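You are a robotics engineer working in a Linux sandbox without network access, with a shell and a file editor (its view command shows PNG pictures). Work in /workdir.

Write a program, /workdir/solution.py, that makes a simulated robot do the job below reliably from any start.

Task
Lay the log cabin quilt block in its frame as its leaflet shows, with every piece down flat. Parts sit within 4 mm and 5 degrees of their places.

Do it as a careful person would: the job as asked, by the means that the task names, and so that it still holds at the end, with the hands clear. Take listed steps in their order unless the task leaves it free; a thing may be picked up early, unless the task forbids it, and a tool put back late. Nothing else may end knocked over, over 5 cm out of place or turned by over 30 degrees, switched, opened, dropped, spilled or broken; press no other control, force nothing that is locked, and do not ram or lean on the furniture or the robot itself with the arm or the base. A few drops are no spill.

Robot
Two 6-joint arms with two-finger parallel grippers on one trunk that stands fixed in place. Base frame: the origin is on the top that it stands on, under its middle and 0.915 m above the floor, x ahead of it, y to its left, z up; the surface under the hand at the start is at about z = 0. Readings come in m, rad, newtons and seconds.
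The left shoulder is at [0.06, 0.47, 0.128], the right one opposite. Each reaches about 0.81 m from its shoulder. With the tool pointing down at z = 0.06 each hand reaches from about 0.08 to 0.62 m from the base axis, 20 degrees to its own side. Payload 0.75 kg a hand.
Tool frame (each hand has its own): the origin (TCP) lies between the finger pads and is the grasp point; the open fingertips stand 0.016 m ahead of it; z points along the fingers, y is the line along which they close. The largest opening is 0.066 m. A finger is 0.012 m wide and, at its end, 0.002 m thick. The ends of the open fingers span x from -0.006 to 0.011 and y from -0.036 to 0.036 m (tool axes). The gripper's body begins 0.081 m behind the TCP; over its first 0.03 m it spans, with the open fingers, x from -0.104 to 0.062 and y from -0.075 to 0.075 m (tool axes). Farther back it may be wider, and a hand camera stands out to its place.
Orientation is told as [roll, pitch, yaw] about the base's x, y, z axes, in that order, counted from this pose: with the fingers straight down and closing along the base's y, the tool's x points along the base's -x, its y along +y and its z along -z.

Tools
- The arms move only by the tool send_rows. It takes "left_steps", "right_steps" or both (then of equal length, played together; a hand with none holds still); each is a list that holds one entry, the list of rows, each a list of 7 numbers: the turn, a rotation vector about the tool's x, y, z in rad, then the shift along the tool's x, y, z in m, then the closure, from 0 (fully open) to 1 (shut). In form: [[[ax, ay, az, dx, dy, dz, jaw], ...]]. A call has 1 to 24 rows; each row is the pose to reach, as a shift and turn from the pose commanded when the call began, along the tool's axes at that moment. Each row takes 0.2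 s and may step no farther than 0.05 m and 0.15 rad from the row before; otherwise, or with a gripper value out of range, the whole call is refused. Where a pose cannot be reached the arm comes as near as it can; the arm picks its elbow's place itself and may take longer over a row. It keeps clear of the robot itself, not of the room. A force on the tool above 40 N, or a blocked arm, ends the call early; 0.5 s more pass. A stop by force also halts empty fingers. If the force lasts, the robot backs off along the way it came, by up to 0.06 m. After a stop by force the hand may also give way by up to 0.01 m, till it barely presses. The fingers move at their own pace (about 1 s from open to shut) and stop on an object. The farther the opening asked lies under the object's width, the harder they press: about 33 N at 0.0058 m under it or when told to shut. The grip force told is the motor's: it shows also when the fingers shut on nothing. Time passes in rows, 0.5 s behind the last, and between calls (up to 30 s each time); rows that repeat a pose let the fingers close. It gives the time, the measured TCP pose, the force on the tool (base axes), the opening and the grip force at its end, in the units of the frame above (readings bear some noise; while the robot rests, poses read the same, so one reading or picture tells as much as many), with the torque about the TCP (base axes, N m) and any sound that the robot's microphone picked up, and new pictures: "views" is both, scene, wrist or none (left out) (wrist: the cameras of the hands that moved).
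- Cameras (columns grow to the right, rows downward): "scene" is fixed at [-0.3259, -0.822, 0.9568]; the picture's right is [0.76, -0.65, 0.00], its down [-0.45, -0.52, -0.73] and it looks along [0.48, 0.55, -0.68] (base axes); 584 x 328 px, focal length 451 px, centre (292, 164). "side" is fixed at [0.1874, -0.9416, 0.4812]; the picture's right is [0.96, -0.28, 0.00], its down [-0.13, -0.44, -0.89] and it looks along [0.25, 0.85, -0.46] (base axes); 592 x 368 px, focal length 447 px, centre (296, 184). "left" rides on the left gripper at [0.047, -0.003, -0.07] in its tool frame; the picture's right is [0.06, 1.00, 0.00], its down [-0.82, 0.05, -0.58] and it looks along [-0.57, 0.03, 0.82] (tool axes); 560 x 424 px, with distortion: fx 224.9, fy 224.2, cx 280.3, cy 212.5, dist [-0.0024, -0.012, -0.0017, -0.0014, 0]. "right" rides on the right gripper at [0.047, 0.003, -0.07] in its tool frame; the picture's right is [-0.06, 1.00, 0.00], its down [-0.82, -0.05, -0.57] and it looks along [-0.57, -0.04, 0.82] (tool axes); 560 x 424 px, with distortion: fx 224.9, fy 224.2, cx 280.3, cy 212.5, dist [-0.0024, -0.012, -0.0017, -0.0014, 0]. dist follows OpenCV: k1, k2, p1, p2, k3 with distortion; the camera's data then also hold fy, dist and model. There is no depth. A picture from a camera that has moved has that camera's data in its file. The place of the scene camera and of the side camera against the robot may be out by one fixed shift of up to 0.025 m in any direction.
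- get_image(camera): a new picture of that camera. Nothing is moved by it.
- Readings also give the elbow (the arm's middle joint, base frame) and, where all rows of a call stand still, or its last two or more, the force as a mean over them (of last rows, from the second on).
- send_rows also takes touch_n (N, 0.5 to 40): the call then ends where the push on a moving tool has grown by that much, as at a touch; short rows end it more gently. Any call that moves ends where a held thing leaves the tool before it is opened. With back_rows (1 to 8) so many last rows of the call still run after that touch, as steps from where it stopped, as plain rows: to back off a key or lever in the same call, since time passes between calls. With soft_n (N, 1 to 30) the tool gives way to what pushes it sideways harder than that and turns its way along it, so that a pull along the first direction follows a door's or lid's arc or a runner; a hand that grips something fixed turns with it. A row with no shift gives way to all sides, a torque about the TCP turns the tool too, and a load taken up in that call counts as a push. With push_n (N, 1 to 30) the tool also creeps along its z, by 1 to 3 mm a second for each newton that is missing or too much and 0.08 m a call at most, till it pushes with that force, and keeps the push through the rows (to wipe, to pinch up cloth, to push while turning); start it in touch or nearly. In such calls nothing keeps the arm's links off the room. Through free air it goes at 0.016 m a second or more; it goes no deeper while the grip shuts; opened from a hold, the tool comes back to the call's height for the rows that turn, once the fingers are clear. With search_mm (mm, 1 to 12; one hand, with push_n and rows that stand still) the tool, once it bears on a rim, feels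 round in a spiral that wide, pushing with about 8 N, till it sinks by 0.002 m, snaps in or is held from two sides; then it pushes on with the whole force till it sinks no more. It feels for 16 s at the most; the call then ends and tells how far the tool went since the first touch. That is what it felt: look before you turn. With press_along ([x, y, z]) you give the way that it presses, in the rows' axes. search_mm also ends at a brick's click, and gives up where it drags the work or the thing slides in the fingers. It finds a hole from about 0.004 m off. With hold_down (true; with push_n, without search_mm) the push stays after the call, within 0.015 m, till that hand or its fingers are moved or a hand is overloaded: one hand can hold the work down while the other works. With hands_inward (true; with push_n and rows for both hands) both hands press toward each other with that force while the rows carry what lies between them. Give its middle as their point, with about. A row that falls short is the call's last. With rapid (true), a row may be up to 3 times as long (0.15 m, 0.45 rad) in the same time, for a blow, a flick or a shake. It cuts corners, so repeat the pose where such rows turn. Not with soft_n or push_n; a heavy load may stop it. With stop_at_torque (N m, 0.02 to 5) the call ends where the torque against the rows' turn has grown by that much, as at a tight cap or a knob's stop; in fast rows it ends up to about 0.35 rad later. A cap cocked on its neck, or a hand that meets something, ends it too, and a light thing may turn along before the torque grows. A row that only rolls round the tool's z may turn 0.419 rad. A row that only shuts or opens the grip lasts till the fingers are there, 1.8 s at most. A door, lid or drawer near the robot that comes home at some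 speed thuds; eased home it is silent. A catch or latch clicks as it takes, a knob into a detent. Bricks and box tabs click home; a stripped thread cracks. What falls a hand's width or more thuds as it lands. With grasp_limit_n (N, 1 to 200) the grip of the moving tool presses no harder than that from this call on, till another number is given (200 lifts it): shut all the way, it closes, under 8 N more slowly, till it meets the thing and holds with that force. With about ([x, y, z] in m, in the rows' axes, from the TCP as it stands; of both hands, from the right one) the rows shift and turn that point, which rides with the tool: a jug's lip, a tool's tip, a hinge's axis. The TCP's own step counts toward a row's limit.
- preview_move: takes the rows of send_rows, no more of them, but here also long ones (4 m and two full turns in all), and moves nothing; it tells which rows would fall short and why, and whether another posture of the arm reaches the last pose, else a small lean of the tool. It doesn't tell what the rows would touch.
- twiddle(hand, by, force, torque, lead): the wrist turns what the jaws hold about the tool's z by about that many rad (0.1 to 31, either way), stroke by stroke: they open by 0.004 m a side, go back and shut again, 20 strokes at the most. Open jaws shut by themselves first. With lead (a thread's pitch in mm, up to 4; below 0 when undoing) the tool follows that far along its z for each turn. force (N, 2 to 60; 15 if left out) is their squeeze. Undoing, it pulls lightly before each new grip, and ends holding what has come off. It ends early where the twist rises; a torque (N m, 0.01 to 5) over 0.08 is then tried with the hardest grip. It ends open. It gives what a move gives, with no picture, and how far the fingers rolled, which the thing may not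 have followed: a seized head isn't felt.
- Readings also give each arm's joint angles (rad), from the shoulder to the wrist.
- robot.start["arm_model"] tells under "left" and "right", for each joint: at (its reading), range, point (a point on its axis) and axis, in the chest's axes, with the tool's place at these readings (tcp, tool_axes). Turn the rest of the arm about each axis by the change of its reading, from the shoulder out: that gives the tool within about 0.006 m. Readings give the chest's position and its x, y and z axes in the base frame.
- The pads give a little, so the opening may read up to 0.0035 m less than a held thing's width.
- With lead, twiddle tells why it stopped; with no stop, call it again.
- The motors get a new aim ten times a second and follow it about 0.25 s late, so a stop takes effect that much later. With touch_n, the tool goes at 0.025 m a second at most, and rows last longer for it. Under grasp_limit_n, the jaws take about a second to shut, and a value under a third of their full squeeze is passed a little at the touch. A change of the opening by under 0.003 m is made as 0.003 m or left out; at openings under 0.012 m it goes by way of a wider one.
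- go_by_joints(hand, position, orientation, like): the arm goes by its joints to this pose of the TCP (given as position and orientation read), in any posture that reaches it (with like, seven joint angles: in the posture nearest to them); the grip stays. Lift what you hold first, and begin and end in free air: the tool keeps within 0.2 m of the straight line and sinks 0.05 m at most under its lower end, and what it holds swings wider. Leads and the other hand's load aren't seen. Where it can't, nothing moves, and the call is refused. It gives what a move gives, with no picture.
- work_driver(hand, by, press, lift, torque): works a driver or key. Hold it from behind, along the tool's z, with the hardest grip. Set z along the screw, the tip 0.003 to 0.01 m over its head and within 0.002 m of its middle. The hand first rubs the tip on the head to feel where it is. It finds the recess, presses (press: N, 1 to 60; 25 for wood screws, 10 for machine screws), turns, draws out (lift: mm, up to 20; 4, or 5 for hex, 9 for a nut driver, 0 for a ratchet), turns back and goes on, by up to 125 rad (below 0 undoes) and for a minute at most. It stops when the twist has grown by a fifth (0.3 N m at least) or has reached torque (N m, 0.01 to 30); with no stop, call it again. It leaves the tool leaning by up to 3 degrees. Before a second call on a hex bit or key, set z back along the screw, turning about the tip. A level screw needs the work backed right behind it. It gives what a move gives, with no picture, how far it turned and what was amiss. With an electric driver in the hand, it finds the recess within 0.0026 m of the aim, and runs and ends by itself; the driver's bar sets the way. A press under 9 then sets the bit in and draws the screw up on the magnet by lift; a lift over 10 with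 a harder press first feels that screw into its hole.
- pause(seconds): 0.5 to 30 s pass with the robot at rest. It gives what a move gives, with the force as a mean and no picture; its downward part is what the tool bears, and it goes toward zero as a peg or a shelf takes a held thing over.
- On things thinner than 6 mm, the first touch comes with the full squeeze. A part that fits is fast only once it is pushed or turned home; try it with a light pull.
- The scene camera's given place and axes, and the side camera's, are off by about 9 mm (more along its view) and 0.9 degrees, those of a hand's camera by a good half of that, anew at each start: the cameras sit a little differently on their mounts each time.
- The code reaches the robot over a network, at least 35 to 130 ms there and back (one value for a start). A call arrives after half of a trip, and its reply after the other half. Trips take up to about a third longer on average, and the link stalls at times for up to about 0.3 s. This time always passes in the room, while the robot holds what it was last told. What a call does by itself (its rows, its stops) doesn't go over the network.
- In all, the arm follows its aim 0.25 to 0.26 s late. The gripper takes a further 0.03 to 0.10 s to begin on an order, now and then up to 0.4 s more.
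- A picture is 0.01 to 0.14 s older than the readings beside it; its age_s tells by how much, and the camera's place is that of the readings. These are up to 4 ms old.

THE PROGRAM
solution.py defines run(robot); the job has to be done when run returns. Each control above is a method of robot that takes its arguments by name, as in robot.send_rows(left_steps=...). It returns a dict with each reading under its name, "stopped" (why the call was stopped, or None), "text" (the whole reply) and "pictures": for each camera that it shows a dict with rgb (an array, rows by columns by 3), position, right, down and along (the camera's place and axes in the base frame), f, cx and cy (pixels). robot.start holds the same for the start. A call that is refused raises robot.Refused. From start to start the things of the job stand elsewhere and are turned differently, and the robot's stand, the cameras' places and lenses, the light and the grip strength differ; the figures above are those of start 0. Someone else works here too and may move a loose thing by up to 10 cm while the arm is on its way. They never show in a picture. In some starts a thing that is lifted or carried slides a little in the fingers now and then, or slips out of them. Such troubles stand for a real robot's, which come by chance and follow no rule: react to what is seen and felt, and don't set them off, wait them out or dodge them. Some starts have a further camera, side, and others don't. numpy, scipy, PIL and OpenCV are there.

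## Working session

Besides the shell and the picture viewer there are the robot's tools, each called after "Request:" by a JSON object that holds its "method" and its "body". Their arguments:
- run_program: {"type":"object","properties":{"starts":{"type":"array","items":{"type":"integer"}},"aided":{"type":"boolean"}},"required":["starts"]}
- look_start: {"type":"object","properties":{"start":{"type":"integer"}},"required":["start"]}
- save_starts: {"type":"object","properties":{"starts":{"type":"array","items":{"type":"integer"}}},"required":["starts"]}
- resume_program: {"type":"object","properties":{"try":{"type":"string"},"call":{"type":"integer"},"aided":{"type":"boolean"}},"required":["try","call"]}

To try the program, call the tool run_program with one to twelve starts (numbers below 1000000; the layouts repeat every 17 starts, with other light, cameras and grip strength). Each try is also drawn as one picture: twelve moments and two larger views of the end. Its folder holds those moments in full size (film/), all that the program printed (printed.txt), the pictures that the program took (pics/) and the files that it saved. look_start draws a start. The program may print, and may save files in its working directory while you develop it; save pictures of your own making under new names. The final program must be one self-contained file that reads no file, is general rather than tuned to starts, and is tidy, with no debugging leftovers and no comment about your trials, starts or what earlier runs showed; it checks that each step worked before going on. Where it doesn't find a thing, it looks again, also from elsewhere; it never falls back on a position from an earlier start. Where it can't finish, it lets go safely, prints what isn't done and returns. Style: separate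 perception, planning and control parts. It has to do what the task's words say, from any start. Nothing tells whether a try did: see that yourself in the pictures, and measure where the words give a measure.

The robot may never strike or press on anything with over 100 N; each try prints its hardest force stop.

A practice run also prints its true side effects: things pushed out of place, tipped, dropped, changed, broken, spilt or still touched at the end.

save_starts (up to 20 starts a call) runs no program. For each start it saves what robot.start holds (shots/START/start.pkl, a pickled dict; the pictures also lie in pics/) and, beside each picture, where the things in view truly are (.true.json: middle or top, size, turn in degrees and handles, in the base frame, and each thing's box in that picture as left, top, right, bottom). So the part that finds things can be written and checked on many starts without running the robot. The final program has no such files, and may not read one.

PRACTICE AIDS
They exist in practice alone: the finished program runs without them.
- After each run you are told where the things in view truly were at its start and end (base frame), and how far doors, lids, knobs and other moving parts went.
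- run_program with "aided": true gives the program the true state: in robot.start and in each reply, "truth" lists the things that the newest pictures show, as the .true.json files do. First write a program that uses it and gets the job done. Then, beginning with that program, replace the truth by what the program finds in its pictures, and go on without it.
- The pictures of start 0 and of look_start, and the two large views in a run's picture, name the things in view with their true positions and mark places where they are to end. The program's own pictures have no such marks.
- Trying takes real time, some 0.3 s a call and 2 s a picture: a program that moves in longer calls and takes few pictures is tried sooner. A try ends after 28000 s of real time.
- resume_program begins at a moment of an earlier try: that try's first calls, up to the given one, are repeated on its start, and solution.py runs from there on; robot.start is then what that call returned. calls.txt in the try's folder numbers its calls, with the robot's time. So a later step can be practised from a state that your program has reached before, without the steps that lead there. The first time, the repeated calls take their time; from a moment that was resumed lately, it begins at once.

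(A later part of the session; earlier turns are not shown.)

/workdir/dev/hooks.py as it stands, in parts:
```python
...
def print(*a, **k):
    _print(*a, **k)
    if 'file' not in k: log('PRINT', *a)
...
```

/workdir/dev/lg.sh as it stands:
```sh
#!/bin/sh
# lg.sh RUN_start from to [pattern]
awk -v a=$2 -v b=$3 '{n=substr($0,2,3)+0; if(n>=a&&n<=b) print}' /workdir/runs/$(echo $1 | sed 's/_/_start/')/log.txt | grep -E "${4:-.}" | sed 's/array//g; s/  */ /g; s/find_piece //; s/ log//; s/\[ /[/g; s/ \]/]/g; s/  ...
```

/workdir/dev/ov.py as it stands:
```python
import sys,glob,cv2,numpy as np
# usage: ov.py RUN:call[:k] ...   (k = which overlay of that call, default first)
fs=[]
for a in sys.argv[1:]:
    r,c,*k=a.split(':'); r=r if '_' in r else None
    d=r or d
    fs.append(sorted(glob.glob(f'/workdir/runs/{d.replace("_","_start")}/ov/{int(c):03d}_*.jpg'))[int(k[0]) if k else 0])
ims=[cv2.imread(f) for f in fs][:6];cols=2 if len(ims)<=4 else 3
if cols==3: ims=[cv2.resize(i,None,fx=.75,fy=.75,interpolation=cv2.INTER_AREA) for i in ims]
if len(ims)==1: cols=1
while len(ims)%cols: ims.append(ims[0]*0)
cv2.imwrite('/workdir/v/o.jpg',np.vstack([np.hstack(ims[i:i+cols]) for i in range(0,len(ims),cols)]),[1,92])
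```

```bash
cd /workdir; dev/lg.sh 023_33 20 80 "find_|FORCED" | head -30; echo; dev/lg.sh 023_22 25 60 "find_|FORCED|move|PRINT|REPLY" | head -24
```

```text
[33 66] FORCED DROP seat long blue
[40 75] find_on_tray e2 short blue True (([196.8, -8., 24.8]), ([0., 0., -7.6]), 'frame', '', 0)
[40 75] find_anyhow e0 long blue False False
[42 81] find_anyhow e0 long blue False False
[44 90] find_anyhow e0 long blue False False
[46 98] find_anyhow e0 long blue True (([258., 147.3, 8.4]), ([0.2, 0.9, 14.3]), 1)
[48 107] find_on_tray e1 long blue False False
[48 107] find_anyhow e1 long blue False False
[50 115] find_anyhow e0 long blue False False
[52 121] find_anyhow e0 long blue True (([254.4, 145.4, 10.7]), ([0.6, -1.5, 14.4]), 1)
[54 127] find_on_tray e1 long blue False False
[54 127] find_anyhow e1 long blue False False
[56 135] find_anyhow e0 long blue True (([254.4, 143.8, 8.8]), ([1.4, 0.8, 13.6]), 1)
[58 140] find_on_tray e1 long blue False False
[58 140] find_anyhow e1 long blue False False
[60 148] find_anyhow e0 long blue True (([278., 151., 9.6]), ([0.2, -3.3, 17.4]), 1)
[62 153] find_on_tray e1 long blue False False
[62 153] find_anyhow e1 long blue False False
[65 165] find_anyhow e0 long blue False False
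[67 171] find_anyhow e0 long blue False False
[69 177] find_anyhow e0 long blue True (([284.4, 148.3, 11.]), ([0.4, -1.5, 11.2]), 1)
[71 181] find_anyhow e0 long blue True (([260.4, 147.5, 8.6]), ([-0.3, -0.5, 11.7]), 1)
[73 188] find_anyhow e0 long blue False False
[75 192] find_anyhow e0 long blue False False
[77 196] find_on_tray e2 long purple True (([384.5, -482.6, 16.2]), ([0., 0., 6.3]), 0)
[77 196] find_anyhow e0 long blue False False
[79 200] find_anyhow e0 long blue False False

[26 53] move l [231.4 283.6 85.] 3 miss [0.3 0.4 -1.6 0.2 0.2 -0.2] calls 1 op 23.6
[26 53] FORCED DROP mid long blue
[27 55] move l [242.4 178.9 85.4] 3 miss [-0.6 1.4 0.8 0.1 -0. -0.1] calls 1 op 23.6
[29 57] PRINT Mishap: forced drop.
[32 61] move l [207.8 182.3 180.] 0 miss [0.2 0.4 -1.4 0.4 0.1 0.] calls 1 op 65.4
[33 61] find_on_tray e2 short blue True (([229.4, 101.2, 7.2]), ([0., 0., 3.4]), 0)
[33 61] find_on_tray e2 long pink True (([248., 163.9, 12.1]), ([0., 0., 3.6]), 0)
[33 61] find_on_tray e2 short pink True (([275.9, 226., 11.2]), ([0., 0., 3.8]), 0)
[33 61] find_anyhow e0 long blue True (([241.7, 197.4, 10.2]), ([1.1, -1.1, 3.7]), 1)
[34 70] move l [167.1 192.6 88.] 4 miss [0.5 -0.1 0.6 -0. 0.1 0.2] calls 1 op 65.4
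[35 70] find_on_tray e1 long blue False False
[35 70] find_anyhow e1 long blue True (([240.1, 197.3, 10.3]), ([-4., -1.7, 3.2]), 1)
[36 82] move l [165.5 193.1 88.] 3 miss [1. 0.2 -0.4 0.1 -0. -0.] calls 1 op 40.6
[38 86] move l [186.3 196.5 42.1] 3 miss [-0.5 0.2 0. -0. -0. -0.1] calls 1 op 40.6
[41 93] move l [172.2 194.4 27.2] 3 miss [0.4 -0.6 0.7 -0. -0.2 0.2] calls 1 op 30.4
[43 97] move l [172.6 193.8 88.9] 3 miss [-1. -0.2 -1.2 0.3 0.2 -0.2] calls 1 op 23.6
[44 100] PRINT Mishap: the left arm stopped: out of reach.
[46 105] PRINT Mishap: the left arm stopped: out of reach.
[48 110] PRINT Mishap: the left arm stopped: out of reach.
[50 116] PRINT Mishap: the left arm stopped: out of reach.
[52 120] PRINT Mishap: the left arm stopped: out of reach.
[52 120] PRINT Not done, as the left arm stopped: out of reach. Not laid: long blue, short blue log, long pink log, short pink log, long purple log, s
[54 124] move l [164.9 280.7 87.7] 3 miss [-0.3 0.3 0.4 0.1 0.3 0.1] calls 1 op 23.6
[55 127] move l [164.9 280.7 31.1] 3 miss [0.2 -0.7 0.1 -0. -0.2 -0.2] calls 1 op 23.6
```

```bash
cd /workdir; W=190 dev/lg.sh 023_34 100 200 "find_.*pink|FORCED|PRINT|PICK|print |TURN" | tail -32 | head -22
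```

```text
[176 338] print short pink top [0.05, 0.14] None
[176 338] print short pink top [-0.03, 0.16] None
[178 348] PRINT Mishap: the short pink is not in the fingers.
[181 352] find_anyhow e0 short pink True (([244.7, 52.2, 12.6]), ([17.2, 4.2, 1.4]), 3)
[183 358] find_on_tray e1 short pink True (([246.1, 50.3, 6.2]), ([0., 0., 1.5]), 3)
[183 358] print short pink top [0.03, 0.13] None
[183 358] print short pink top [-0.03, 0.11] None
[183 358] find_anyhow e1 short pink True (([246.4, 50.1, 5.3]), ([-1., -1., 1.5]), 3)
[183 358] print short pink top [0.03, 0.13] None
[183 358] print short pink top [-0.0, 0.16] None
[183 358] PICK left short pink
[185 367] print short pink other [0.97] [0.1 -0.2 0.1 -0.2 -0.2 -0.1]
[185 367] print short pink top [0.03, 0.12] None
[185 367] print short pink top [-0.03, 0.15] None
[187 372] print short pink other [0.9] [-1.2 0.1 1.1 -0.2 0.3 -0.]
[187 372] print short pink top [0.04, 0.11] None
[187 372] print short pink top [-0.01, 0.15] None
[189 382] PRINT Mishap: the short pink is not in the fingers.
[192 386] find_anyhow e0 short pink True (([245.9, 49.3, 6.9]), ([-0.3, 1.1, 1.4]), 4)
[194 391] find_on_tray e1 short pink True (([247.1, 48.4, 5.6]), ([0., 0., 1.5]), 4)
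[194 391] print short pink top [0.03, 0.14] None
[194 391] print short pink top [-0.08, 0.09] None
```

```bash
cd /workdir; W=130 dev/lg.sh 023_34 184 191 "move|PRINT"; sed -n '186,192p' runs/023_start34/calls.txt | cut -c1-100; python3 - <<'E'
import pickle
s,r=pickle.load(open('/workdir/runs/023_start34/replies.pkl','rb'))
for i in range(185,191): print(i+1,r[i][0],r[i][1].get('left_opening'),r[i][1].get('left_finger_force'),r[i][1].get('left_force'))
E
W=130 dev/lg.sh 023_37 0 600 "PRINT|FORCED"; python3 dev/ov.py 023_34:185 :187 023_25:11:0 023_33:40:0
```

```text
[184 367] move l [196.7 48.8 88.] 1 miss [0.2 0.4 -0.2 0.1 -0. 0.1] calls 1 op 40.8
[186 372] move l [246. 50.5 38.8] 1 miss [1.2 -0.2 0.9 -0.2 -0.2 -0.1] calls 1 op 40.8
[188 376] move l [245.2 50.2 20.6] 1 miss [0.2 0.8 0.7 -0. -0. 0.1] calls 1 op 40.8
[189 382] PRINT Mishap: the short pink is not in the fingers.
[191 386] move l [215.4 50.8 180.] 0 miss [-1.4 0.6 -1.3 0.3 0. -0.] calls 1 op 65.8
186 371.5 s send_rows
187 371.6 s get_image
188 376.0 s send_rows
189 381.6 s send_rows
190 382.7 s send_rows
191 385.7 s send_rows
192 385.9 s get_image
186 send_rows 0.0408 0.1 [2.2, -4.5, 0.8]
187 get_image None None None
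188 send_rows 0.0408 0.8 [-0.9, 1.2, -0.2]
189 send_rows 0.0278 29.8 [-0.8, 3.5, -1.9]
190 send_rows 0.0357 0.0 [-0.6, -2.3, -0.3]
191 send_rows 0.0658 0.1 [-0.1, -1.3, -0.4]
[23 49] PRINT Mishap: the long blue is not where it was.
[170 335] FORCED DROP lift long purple
[172 337] PRINT Mishap: forced drop.
[252 476] PRINT Mishap: the long yellow does not sit well.
[283 529] FORCED DROP mid short yellow
[286 534] PRINT Mishap: forced drop.
[384 723] FORCED TURN long cream
[455 878] FORCED DROP mid long cream
[458 883] PRINT Mishap: forced drop.
[494 943] FORCED DROP roll short cream
[495 946] PRINT Mishap: the left arm stopped: out of reach.
[549 1047] PRINT The quilt block is laid.
```

View /workdir/v/o.jpg

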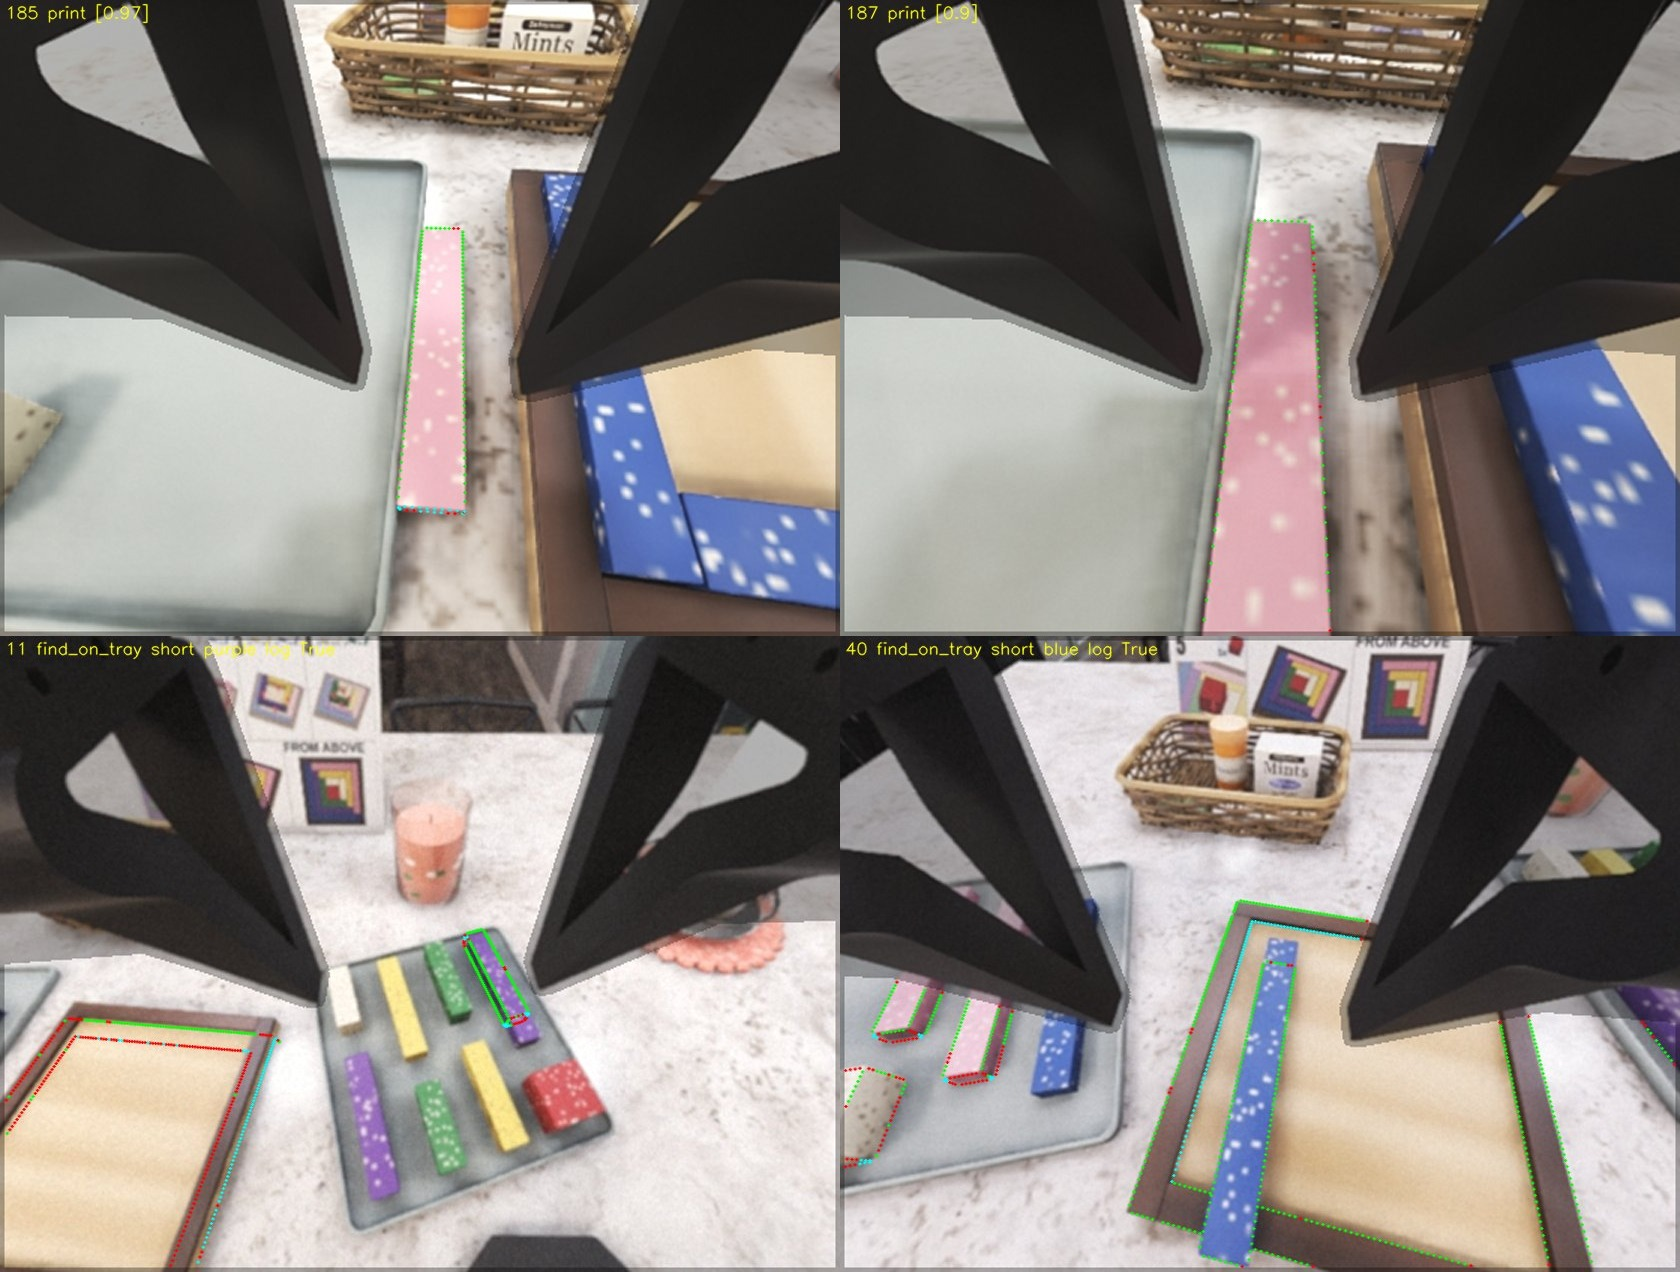

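```bash
cd /workdir; export OMP_NUM_THREADS=1; cat /tmp/s0.txt /tmp/s1.txt; python3 - <<'E'
import pickle
s,r=pickle.load(open('/workdir/runs/023_start22/replies.pkl','rb'))
print([l[:400] for l in r[43][1]['text'].split('\n') if 'reach' in l], r[43][1]['left_position'])
E
W=140 dev/lg.sh 023_37 236 262 "MISFIT|PRINT|PICK|INSERT|PUSH|CHECK|held|print " | head -22; echo; W=150 dev/lg.sh 023_36 455 490 "find_any|e1|PRINT|FORCED|print |follow red" | head -14;echo;  W=150 dev/lg.sh 023_38 40 100 "PRINT|FORCED|print short|follow short|HAND|find_any" | head -14
```

```text
023_start33 80 80 56
023_start22 57 57 20
["left hand out of reach, approached as far as the arm can: row 11 (row 11: the arm would meet the robot's body; short by 0.004 m and 0.017 rad)"] [0.1682, 0.2873, 0.0812]
[237 450] held [0.78, 0.78] [1.3 0.1 10.4 -0. -0. -0.2] SLID 1.0
[240 456] held [0.79, 0.79] [0.9 0.1 10.8 0.1 1.2 -0.4] 
[242 461] held [0.79, 0.79] [1.2 0.1 10.8 0.4 0.5 -0.2] 
[242 461] MISFIT along 0.5 outward [-3.6 -3.7] up [9.4 11.1]
[243 464] PUSH_OUT right long yellow
[247 468] held [0.79, 0.79] [1.1 -0.1 6.1 0.3 1.4 0.3] 
[247 468] MISFIT along 0.8 outward [-1.4 -2.6] up [1.3 -1.]
[249 471] held [0.79, 0.79] [1. 0.1 5.7 0.3 1.3 0.1] 
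[249 471] MISFIT along -1.6 outward [0. 0.3] up [0.3 0.6]
[250 474] CHECK right long yellow
[252 476] print long yellow top [0.82] [-1.1 0.3 2.2 0.4 0.5 0.1]
[252 476] MISFIT along 0.3 outward [-0.1 -0.2] up [3.1 -0.3]
[252 476] PRINT Mishap: the long yellow does not sit well.
[252 476] MISFIT along 0.3 outward [-0.1 -0.2] up [3.1 -0.3]
[252 476] PICK right long yellow
[254 478] print long yellow top [0.84] [1.1 0. -0.2 0.3 -1.6 0.1]
[256 481] print long yellow top [0.85] [0.6 0. 0.6 0.1 -1. 0.]
[259 487] INSERT right long yellow
[261 489] held [0.79, 0.79] [0.3 0.1 6.7 0.2 -0.9 -0.2] 

[456 811] print short cream top [0.96] [-0.4 0.1 -0.8 -0.1 -0.6 0.3]
[458 816] follow red hearth square True L398 e0.98 c0.94 ends[0.87, 0.93] rel [1.5 -1.1 -1. 0. -0. -0.1] chi 0.6 at [236.9 -517.5 23.7] -78.2
[460 818] print red hearth square top [0.99] [0.1 0.2 0.5 0. -0.2 0.1]
[463 825] FORCED DROP mid red hearth square
[466 829] PRINT Mishap: forced drop.
[470 833] find_anyhow e0 red hearth square True (([227., -383.4, 22.]), ([0.1, 0., -83.6]), 1)
[472 839] print red hearth square top [0.99] [0.2 -0.2 0.6 0. 0.2 0.1]
[474 841] print red hearth square top [0.99] [-0. -0.2 0.1 -0.1 0. -0.]
[476 844] print red hearth square top [-0.03, 0.12] None
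[476 844] follow red hearth square False L520 e0.00 c0.00 ends[0.0, 0.0] rel [-0. 0. 0. 0. -0. -0.] chi 0.0 at [226.7 -383.7 23.] -83.6
[476 844] PRINT Mishap: the red hearth square is not where it was.
[478 847] find_anyhow e0 red hearth square False False
[480 851] find_anyhow e0 red hearth square True (([277.5, -470., 20.8]), ([0.2, -0.5, -88.7]), 1)
[482 860] print red hearth square top [0.99] [0.1 -0.1 0.4 0.1 0.1 -0.]

[67 131] follow short blue True L479 e0.97 c0.99 ends[0.75, 1.0] rel [-0.5 0.6 -0.3 -0. -0. 0.1] chi 0.3 at [252.9 139.4 11.6] 0.1
[69 133] print short blue top [-0.0, 0.19] None
[69 133] follow short blue False L544 e0.20 c0.42 ends[0.0] rel [-0. 0.2 -0. -0. -0. 0.] chi 0.2 at [253. 139.2 11.6] 0.1
[69 133] PRINT Mishap: the short blue is not where it was.
[71 137] find_anyhow e0 short blue True (([225.3, 157.3, 13.9]), ([-0., -0.7, -0.6]), 1)
[73 142] print short blue top [0.99] [-0. -0. 0.1 -0. 0.1 0.]
[75 144] print short blue top [0.99] [0.2 0.4 -0.2 0.1 -0.1 -0.]
[77 146] print short blue top [0.98] [-0.2 -0.1 0.4 0.1 -0. 0.1]
[81 154] HAND_ON left short blue
[90 172] print short blue top [0.98] [0.6 -0.7 -0.9 0.1 -0.1 -0.1]
[92 175] print short blue top [0.97] [-0.3 0.3 0.4 -0. -0. -0.1]
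```

```bash
cd /workdir; for s in 34 35 36 37 38 25; do echo == $s; grep -E "FORCED|TURN_OVER|REPLY stopped|find_anyhow \{'ends': 1|on_tray \{'ends': 1.*True" runs/023_start$s/log.txt | sed 's/array//g; s/  */ /g; s/find_piece //; s/ log//; s/\[ /[/g; s/ \]/]/g; s/ ,/,/g' | sed "s/{'ends': \([0-9]\)[^}]*}//; s/, '', ''//; s/REPLY stopped in.*/SLIP/; s/find_//; s/True//" | awk '{k=$3; if(k=="on_tray"){l=$0;next} if(l!=""&&k!="anyhow"){print l}; l=""; print}' | cut -c1-110 | sed 's/^\[\([0-9]*\) [0-9]*\]/\1/' | head -24; done; echo; grep -h "top \[.*None" runs/02[23]*/log.txt | sed 's/.*print //; s/ log//; s/ top//; s/ None//' | python3 -c "
import sys,re,collections
d=collections.defaultdict(list)
for l in sys.stdin: d[l.split('[')[0]].append(max(eval(l[l.index('['):])))
for k,v in d.items(): print(k,len(v),sorted(v)[-4:])"
```

```text
== 34
52 FORCED TURN short blue
52 TURN_OVER left short blue
63 on_tray  short blue  (([258., 272.4, 12.1]), ([0., 0., 2.2]), 2)
152 FORCED DROP seat short pink
161 anyhow  short pink  (([245.8, 54.3, 6.9]), ([-0.7, 0.1, 1.1]), 1)
172 anyhow  short pink  (([246.1, 51.8, 5.4]), ([-1.3, -0.7, 1.3]), 2)
183 anyhow  short pink  (([246.4, 50.1, 5.3]), ([-1., -1., 1.5]), 3)
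194 anyhow  short pink  (([246.4, 47.9, 6.1]), ([-4., -0.5, 1.4]), 4)
210 anyhow  short pink  (([246.1, 46.2, 6.9]), ([2.9, 0.3, 1.7]), 5)
== 35
234 FORCED TURN short yellow
234 TURN_OVER right short yellow
244 anyhow  short yellow  (([373.1, -511.1, 15.5]), ([-0.2, 0., -0.9]), '', 'SIDE', 2)
251 TURN_OVER right short yellow
261 anyhow  short yellow  (([373.4, -505.8, 14.6]), ([-0.6, -0.1, 0.1]), 3)
268 TURN_OVER right short yellow
278 anyhow  short yellow  (([373.9, -506.9, 15.4]), ([-0.9, 0.1, -1.]), '', 'SIDE', 4)
285 TURN_OVER right short yellow
295 on_tray  short yellow  (([373.8, -505.9, 14.9]), ([0., 0., -0.9]), 5)
346 FORCED DROP lift short green
354 anyhow  short green  (([251.1, -450.2, 19.4]), ([-0.4, 1., -1.9]), 1)
362 TURN_OVER right short green
372 anyhow  short green  (([374., -505.1, 15.8]), ([-0.1, 0.3, -1.6]), '', 'SIDE', 2)
379 TURN_OVER right short green
== 36
160 FORCED DROP mid long purple
169 anyhow  long purple  (([230.3, -109.5, 34.9]), ([-2.7, -6.1, 4.]), 'frame', '', 1)
293 FORCED TURN short green
293 TURN_OVER right short green
303 anyhow  short green  (([366.9, -491.5, 17.3]), ([-2.7, 0.3, 11.3]), '', 'SIDE', 2)
310 TURN_OVER right short green
320 anyhow  short green  (([366.6, -488.7, 20.2]), ([1.6, 0.5, 12.7]), 3)
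328 TURN_OVER right short green
338 anyhow  short green  (([367.3, -492.6, 16.9]), ([-1.1, 0.1, 9.8]), '', 'SIDE', 4)
346 TURN_OVER right short green
356 on_tray  short green  (([367.8, -493.7, 19.5]), ([0., 0., 11.9]), 5)
388 SLIP
394 on_tray  long cream  (([246., -213.1, 45.9]), ([0., 0., 4.]), 'frame', '', 1)
463 FORCED DROP mid red hearth square
== 37
27 on_tray  long blue  (([259.8, 286.6, 12.5]), ([0., 0., 12.6]), 1)
170 FORCED DROP lift long purple
178 on_tray  long purple  (([377.3, -509.7, 15.5]), ([0., 0., -5.6]), 1)
283 FORCED DROP mid short yellow
292 anyhow  short yellow  (([317.9, -269.7, 11.6]), ([-1.4, 0.1, -3.]), '', 'SIDE', 1)
300 TURN_OVER right short yellow
310 on_tray  short yellow  (([377.4, -511.4, 15.9]), ([0., 0., -6.2]), 2)
384 FORCED TURN long cream
384 TURN_OVER right long cream
396 anyhow  long cream  (([377.9, -510.7, 16.5]), ([-0., -0., -5.9]), '', 'SIDE', 2)
403 TURN_OVER right long cream
413 anyhow  long cream  (([377., -517.4, 19.4]), ([-2.1, -0.6, -5.8]), 3)
421 TURN_OVER right long cream
431 anyhow  long cream  (([377.5, -510.6, 16.4]), ([0.1, 0.2, -5.]), '', 'SIDE', 4)
438 TURN_OVER right long cream
448 on_tray  long cream  (([377.4, -513.6, 19.8]), ([0., 0., -5.9]), 5)
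455 FORCED DROP mid long cream
464 on_tray  long cream  (([358.1, -400.4, 19.7]), ([0., 0., -3.3]), 1)
494 FORCED DROP roll short cream
== 38
30 FORCED DROP seat long blue
39 anyhow  long blue  (([251.4, -20.4, 26.3]), ([5.7, 1.8, -35.5]), 'frame', '', 1)
73 on_tray  short blue  (([227.5, 157.1, 11.7]), ([0., 0., -0.5]), 1)
224 FORCED DROP mid short purple
233 anyhow  short purple  (([200.1, -131.4, 36.8]), ([-7.5, 7.8, 40.9]), 'frame', 'SIDE', 1)
240 SLIP
246 anyhow  short purple  (([179.5, -99.9, 37.2]), ([7.5, 9.2, 29.]), 'frame', '', 2)
276 FORCED TURN long yellow
276 TURN_OVER right long yellow
289 anyhow  long yellow  (([378.1, -490.5, 15.5]), ([-0.3, 0.1, 7.7]), '', 'SIDE', 2)
296 TURN_OVER right long yellow
306 anyhow  long yellow  (([376.9, -484.3, 15.1]), ([-0.1, 0.2, 10.2]), 3)
314 TURN_OVER right long yellow
324 anyhow  long yellow  (([378.6, -487.2, 15.1]), ([0.6, 0., 10.4]), '', 'SIDE', 4)
331 TURN_OVER right long yellow
341 on_tray  long yellow  (([377.4, -485.6, 14.7]), ([0., 0., 9.3]), 5)
348 FORCED DROP lift long yellow
356 on_tray  long yellow  (([376.7, -484.6, 14.9]), ([0., 0., 8.8]), 1)
365 SLIP
371 on_tray  long yellow  (([322.2, -391.3, 15.]), ([0., 0., 15.6]), 1)
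428 SLIP
434 on_tray  long green  (([389.8, -417.1, 18.2]), ([0., 0., 10.2]), 1)
490 SLIP
496 anyhow  long cream  (([305.2, -242.6, 10.7]), ([0., -0.4, 22.7]), '', 'SIDE', 1)
== 25
29 FORCED DROP lift long blue
37 on_tray  long blue  (([279.5, 309.2, 11.5]), ([0., 0., 1.1]), 1)
70 FORCED TURN short blue
70 TURN_OVER left short blue
80 on_tray  short blue  (([279.6, 289.6, 11.3]), ([0., 0., 1.4]), 2)
131 FORCED DROP seat long pink
140 anyhow  long pink  (([242.6, -15.6, 34.8]), ([13.8, 6., -24.5]), 'frame', '', 1)
212 anyhow  long purple False False
216 anyhow  long purple False False
222 anyhow  long purple False False
228 anyhow  long purple False False

long blue  57 [0.22, 0.22, 0.23, 0.23]
short pink  40 [0.15, 0.15, 0.16, 0.16]
short yellow  26 [0.23, 0.24, 0.24, 0.25]
short green  34 [0.32, 0.32, 0.33, 0.36]
red hearth square  1 [0.12]
long pink  4 [0.23, 0.24, 0.27, 0.3]
long cream  40 [0.31, 0.33, 0.34, 0.35]
short cream  4 [0.11, 0.13, 0.14, 0.16]
short blue  1 [0.19]
short purple  6 [0.23, 0.24, 0.24, 0.25]
long yellow  20 [0.2, 0.23, 0.25, 0.25]
```

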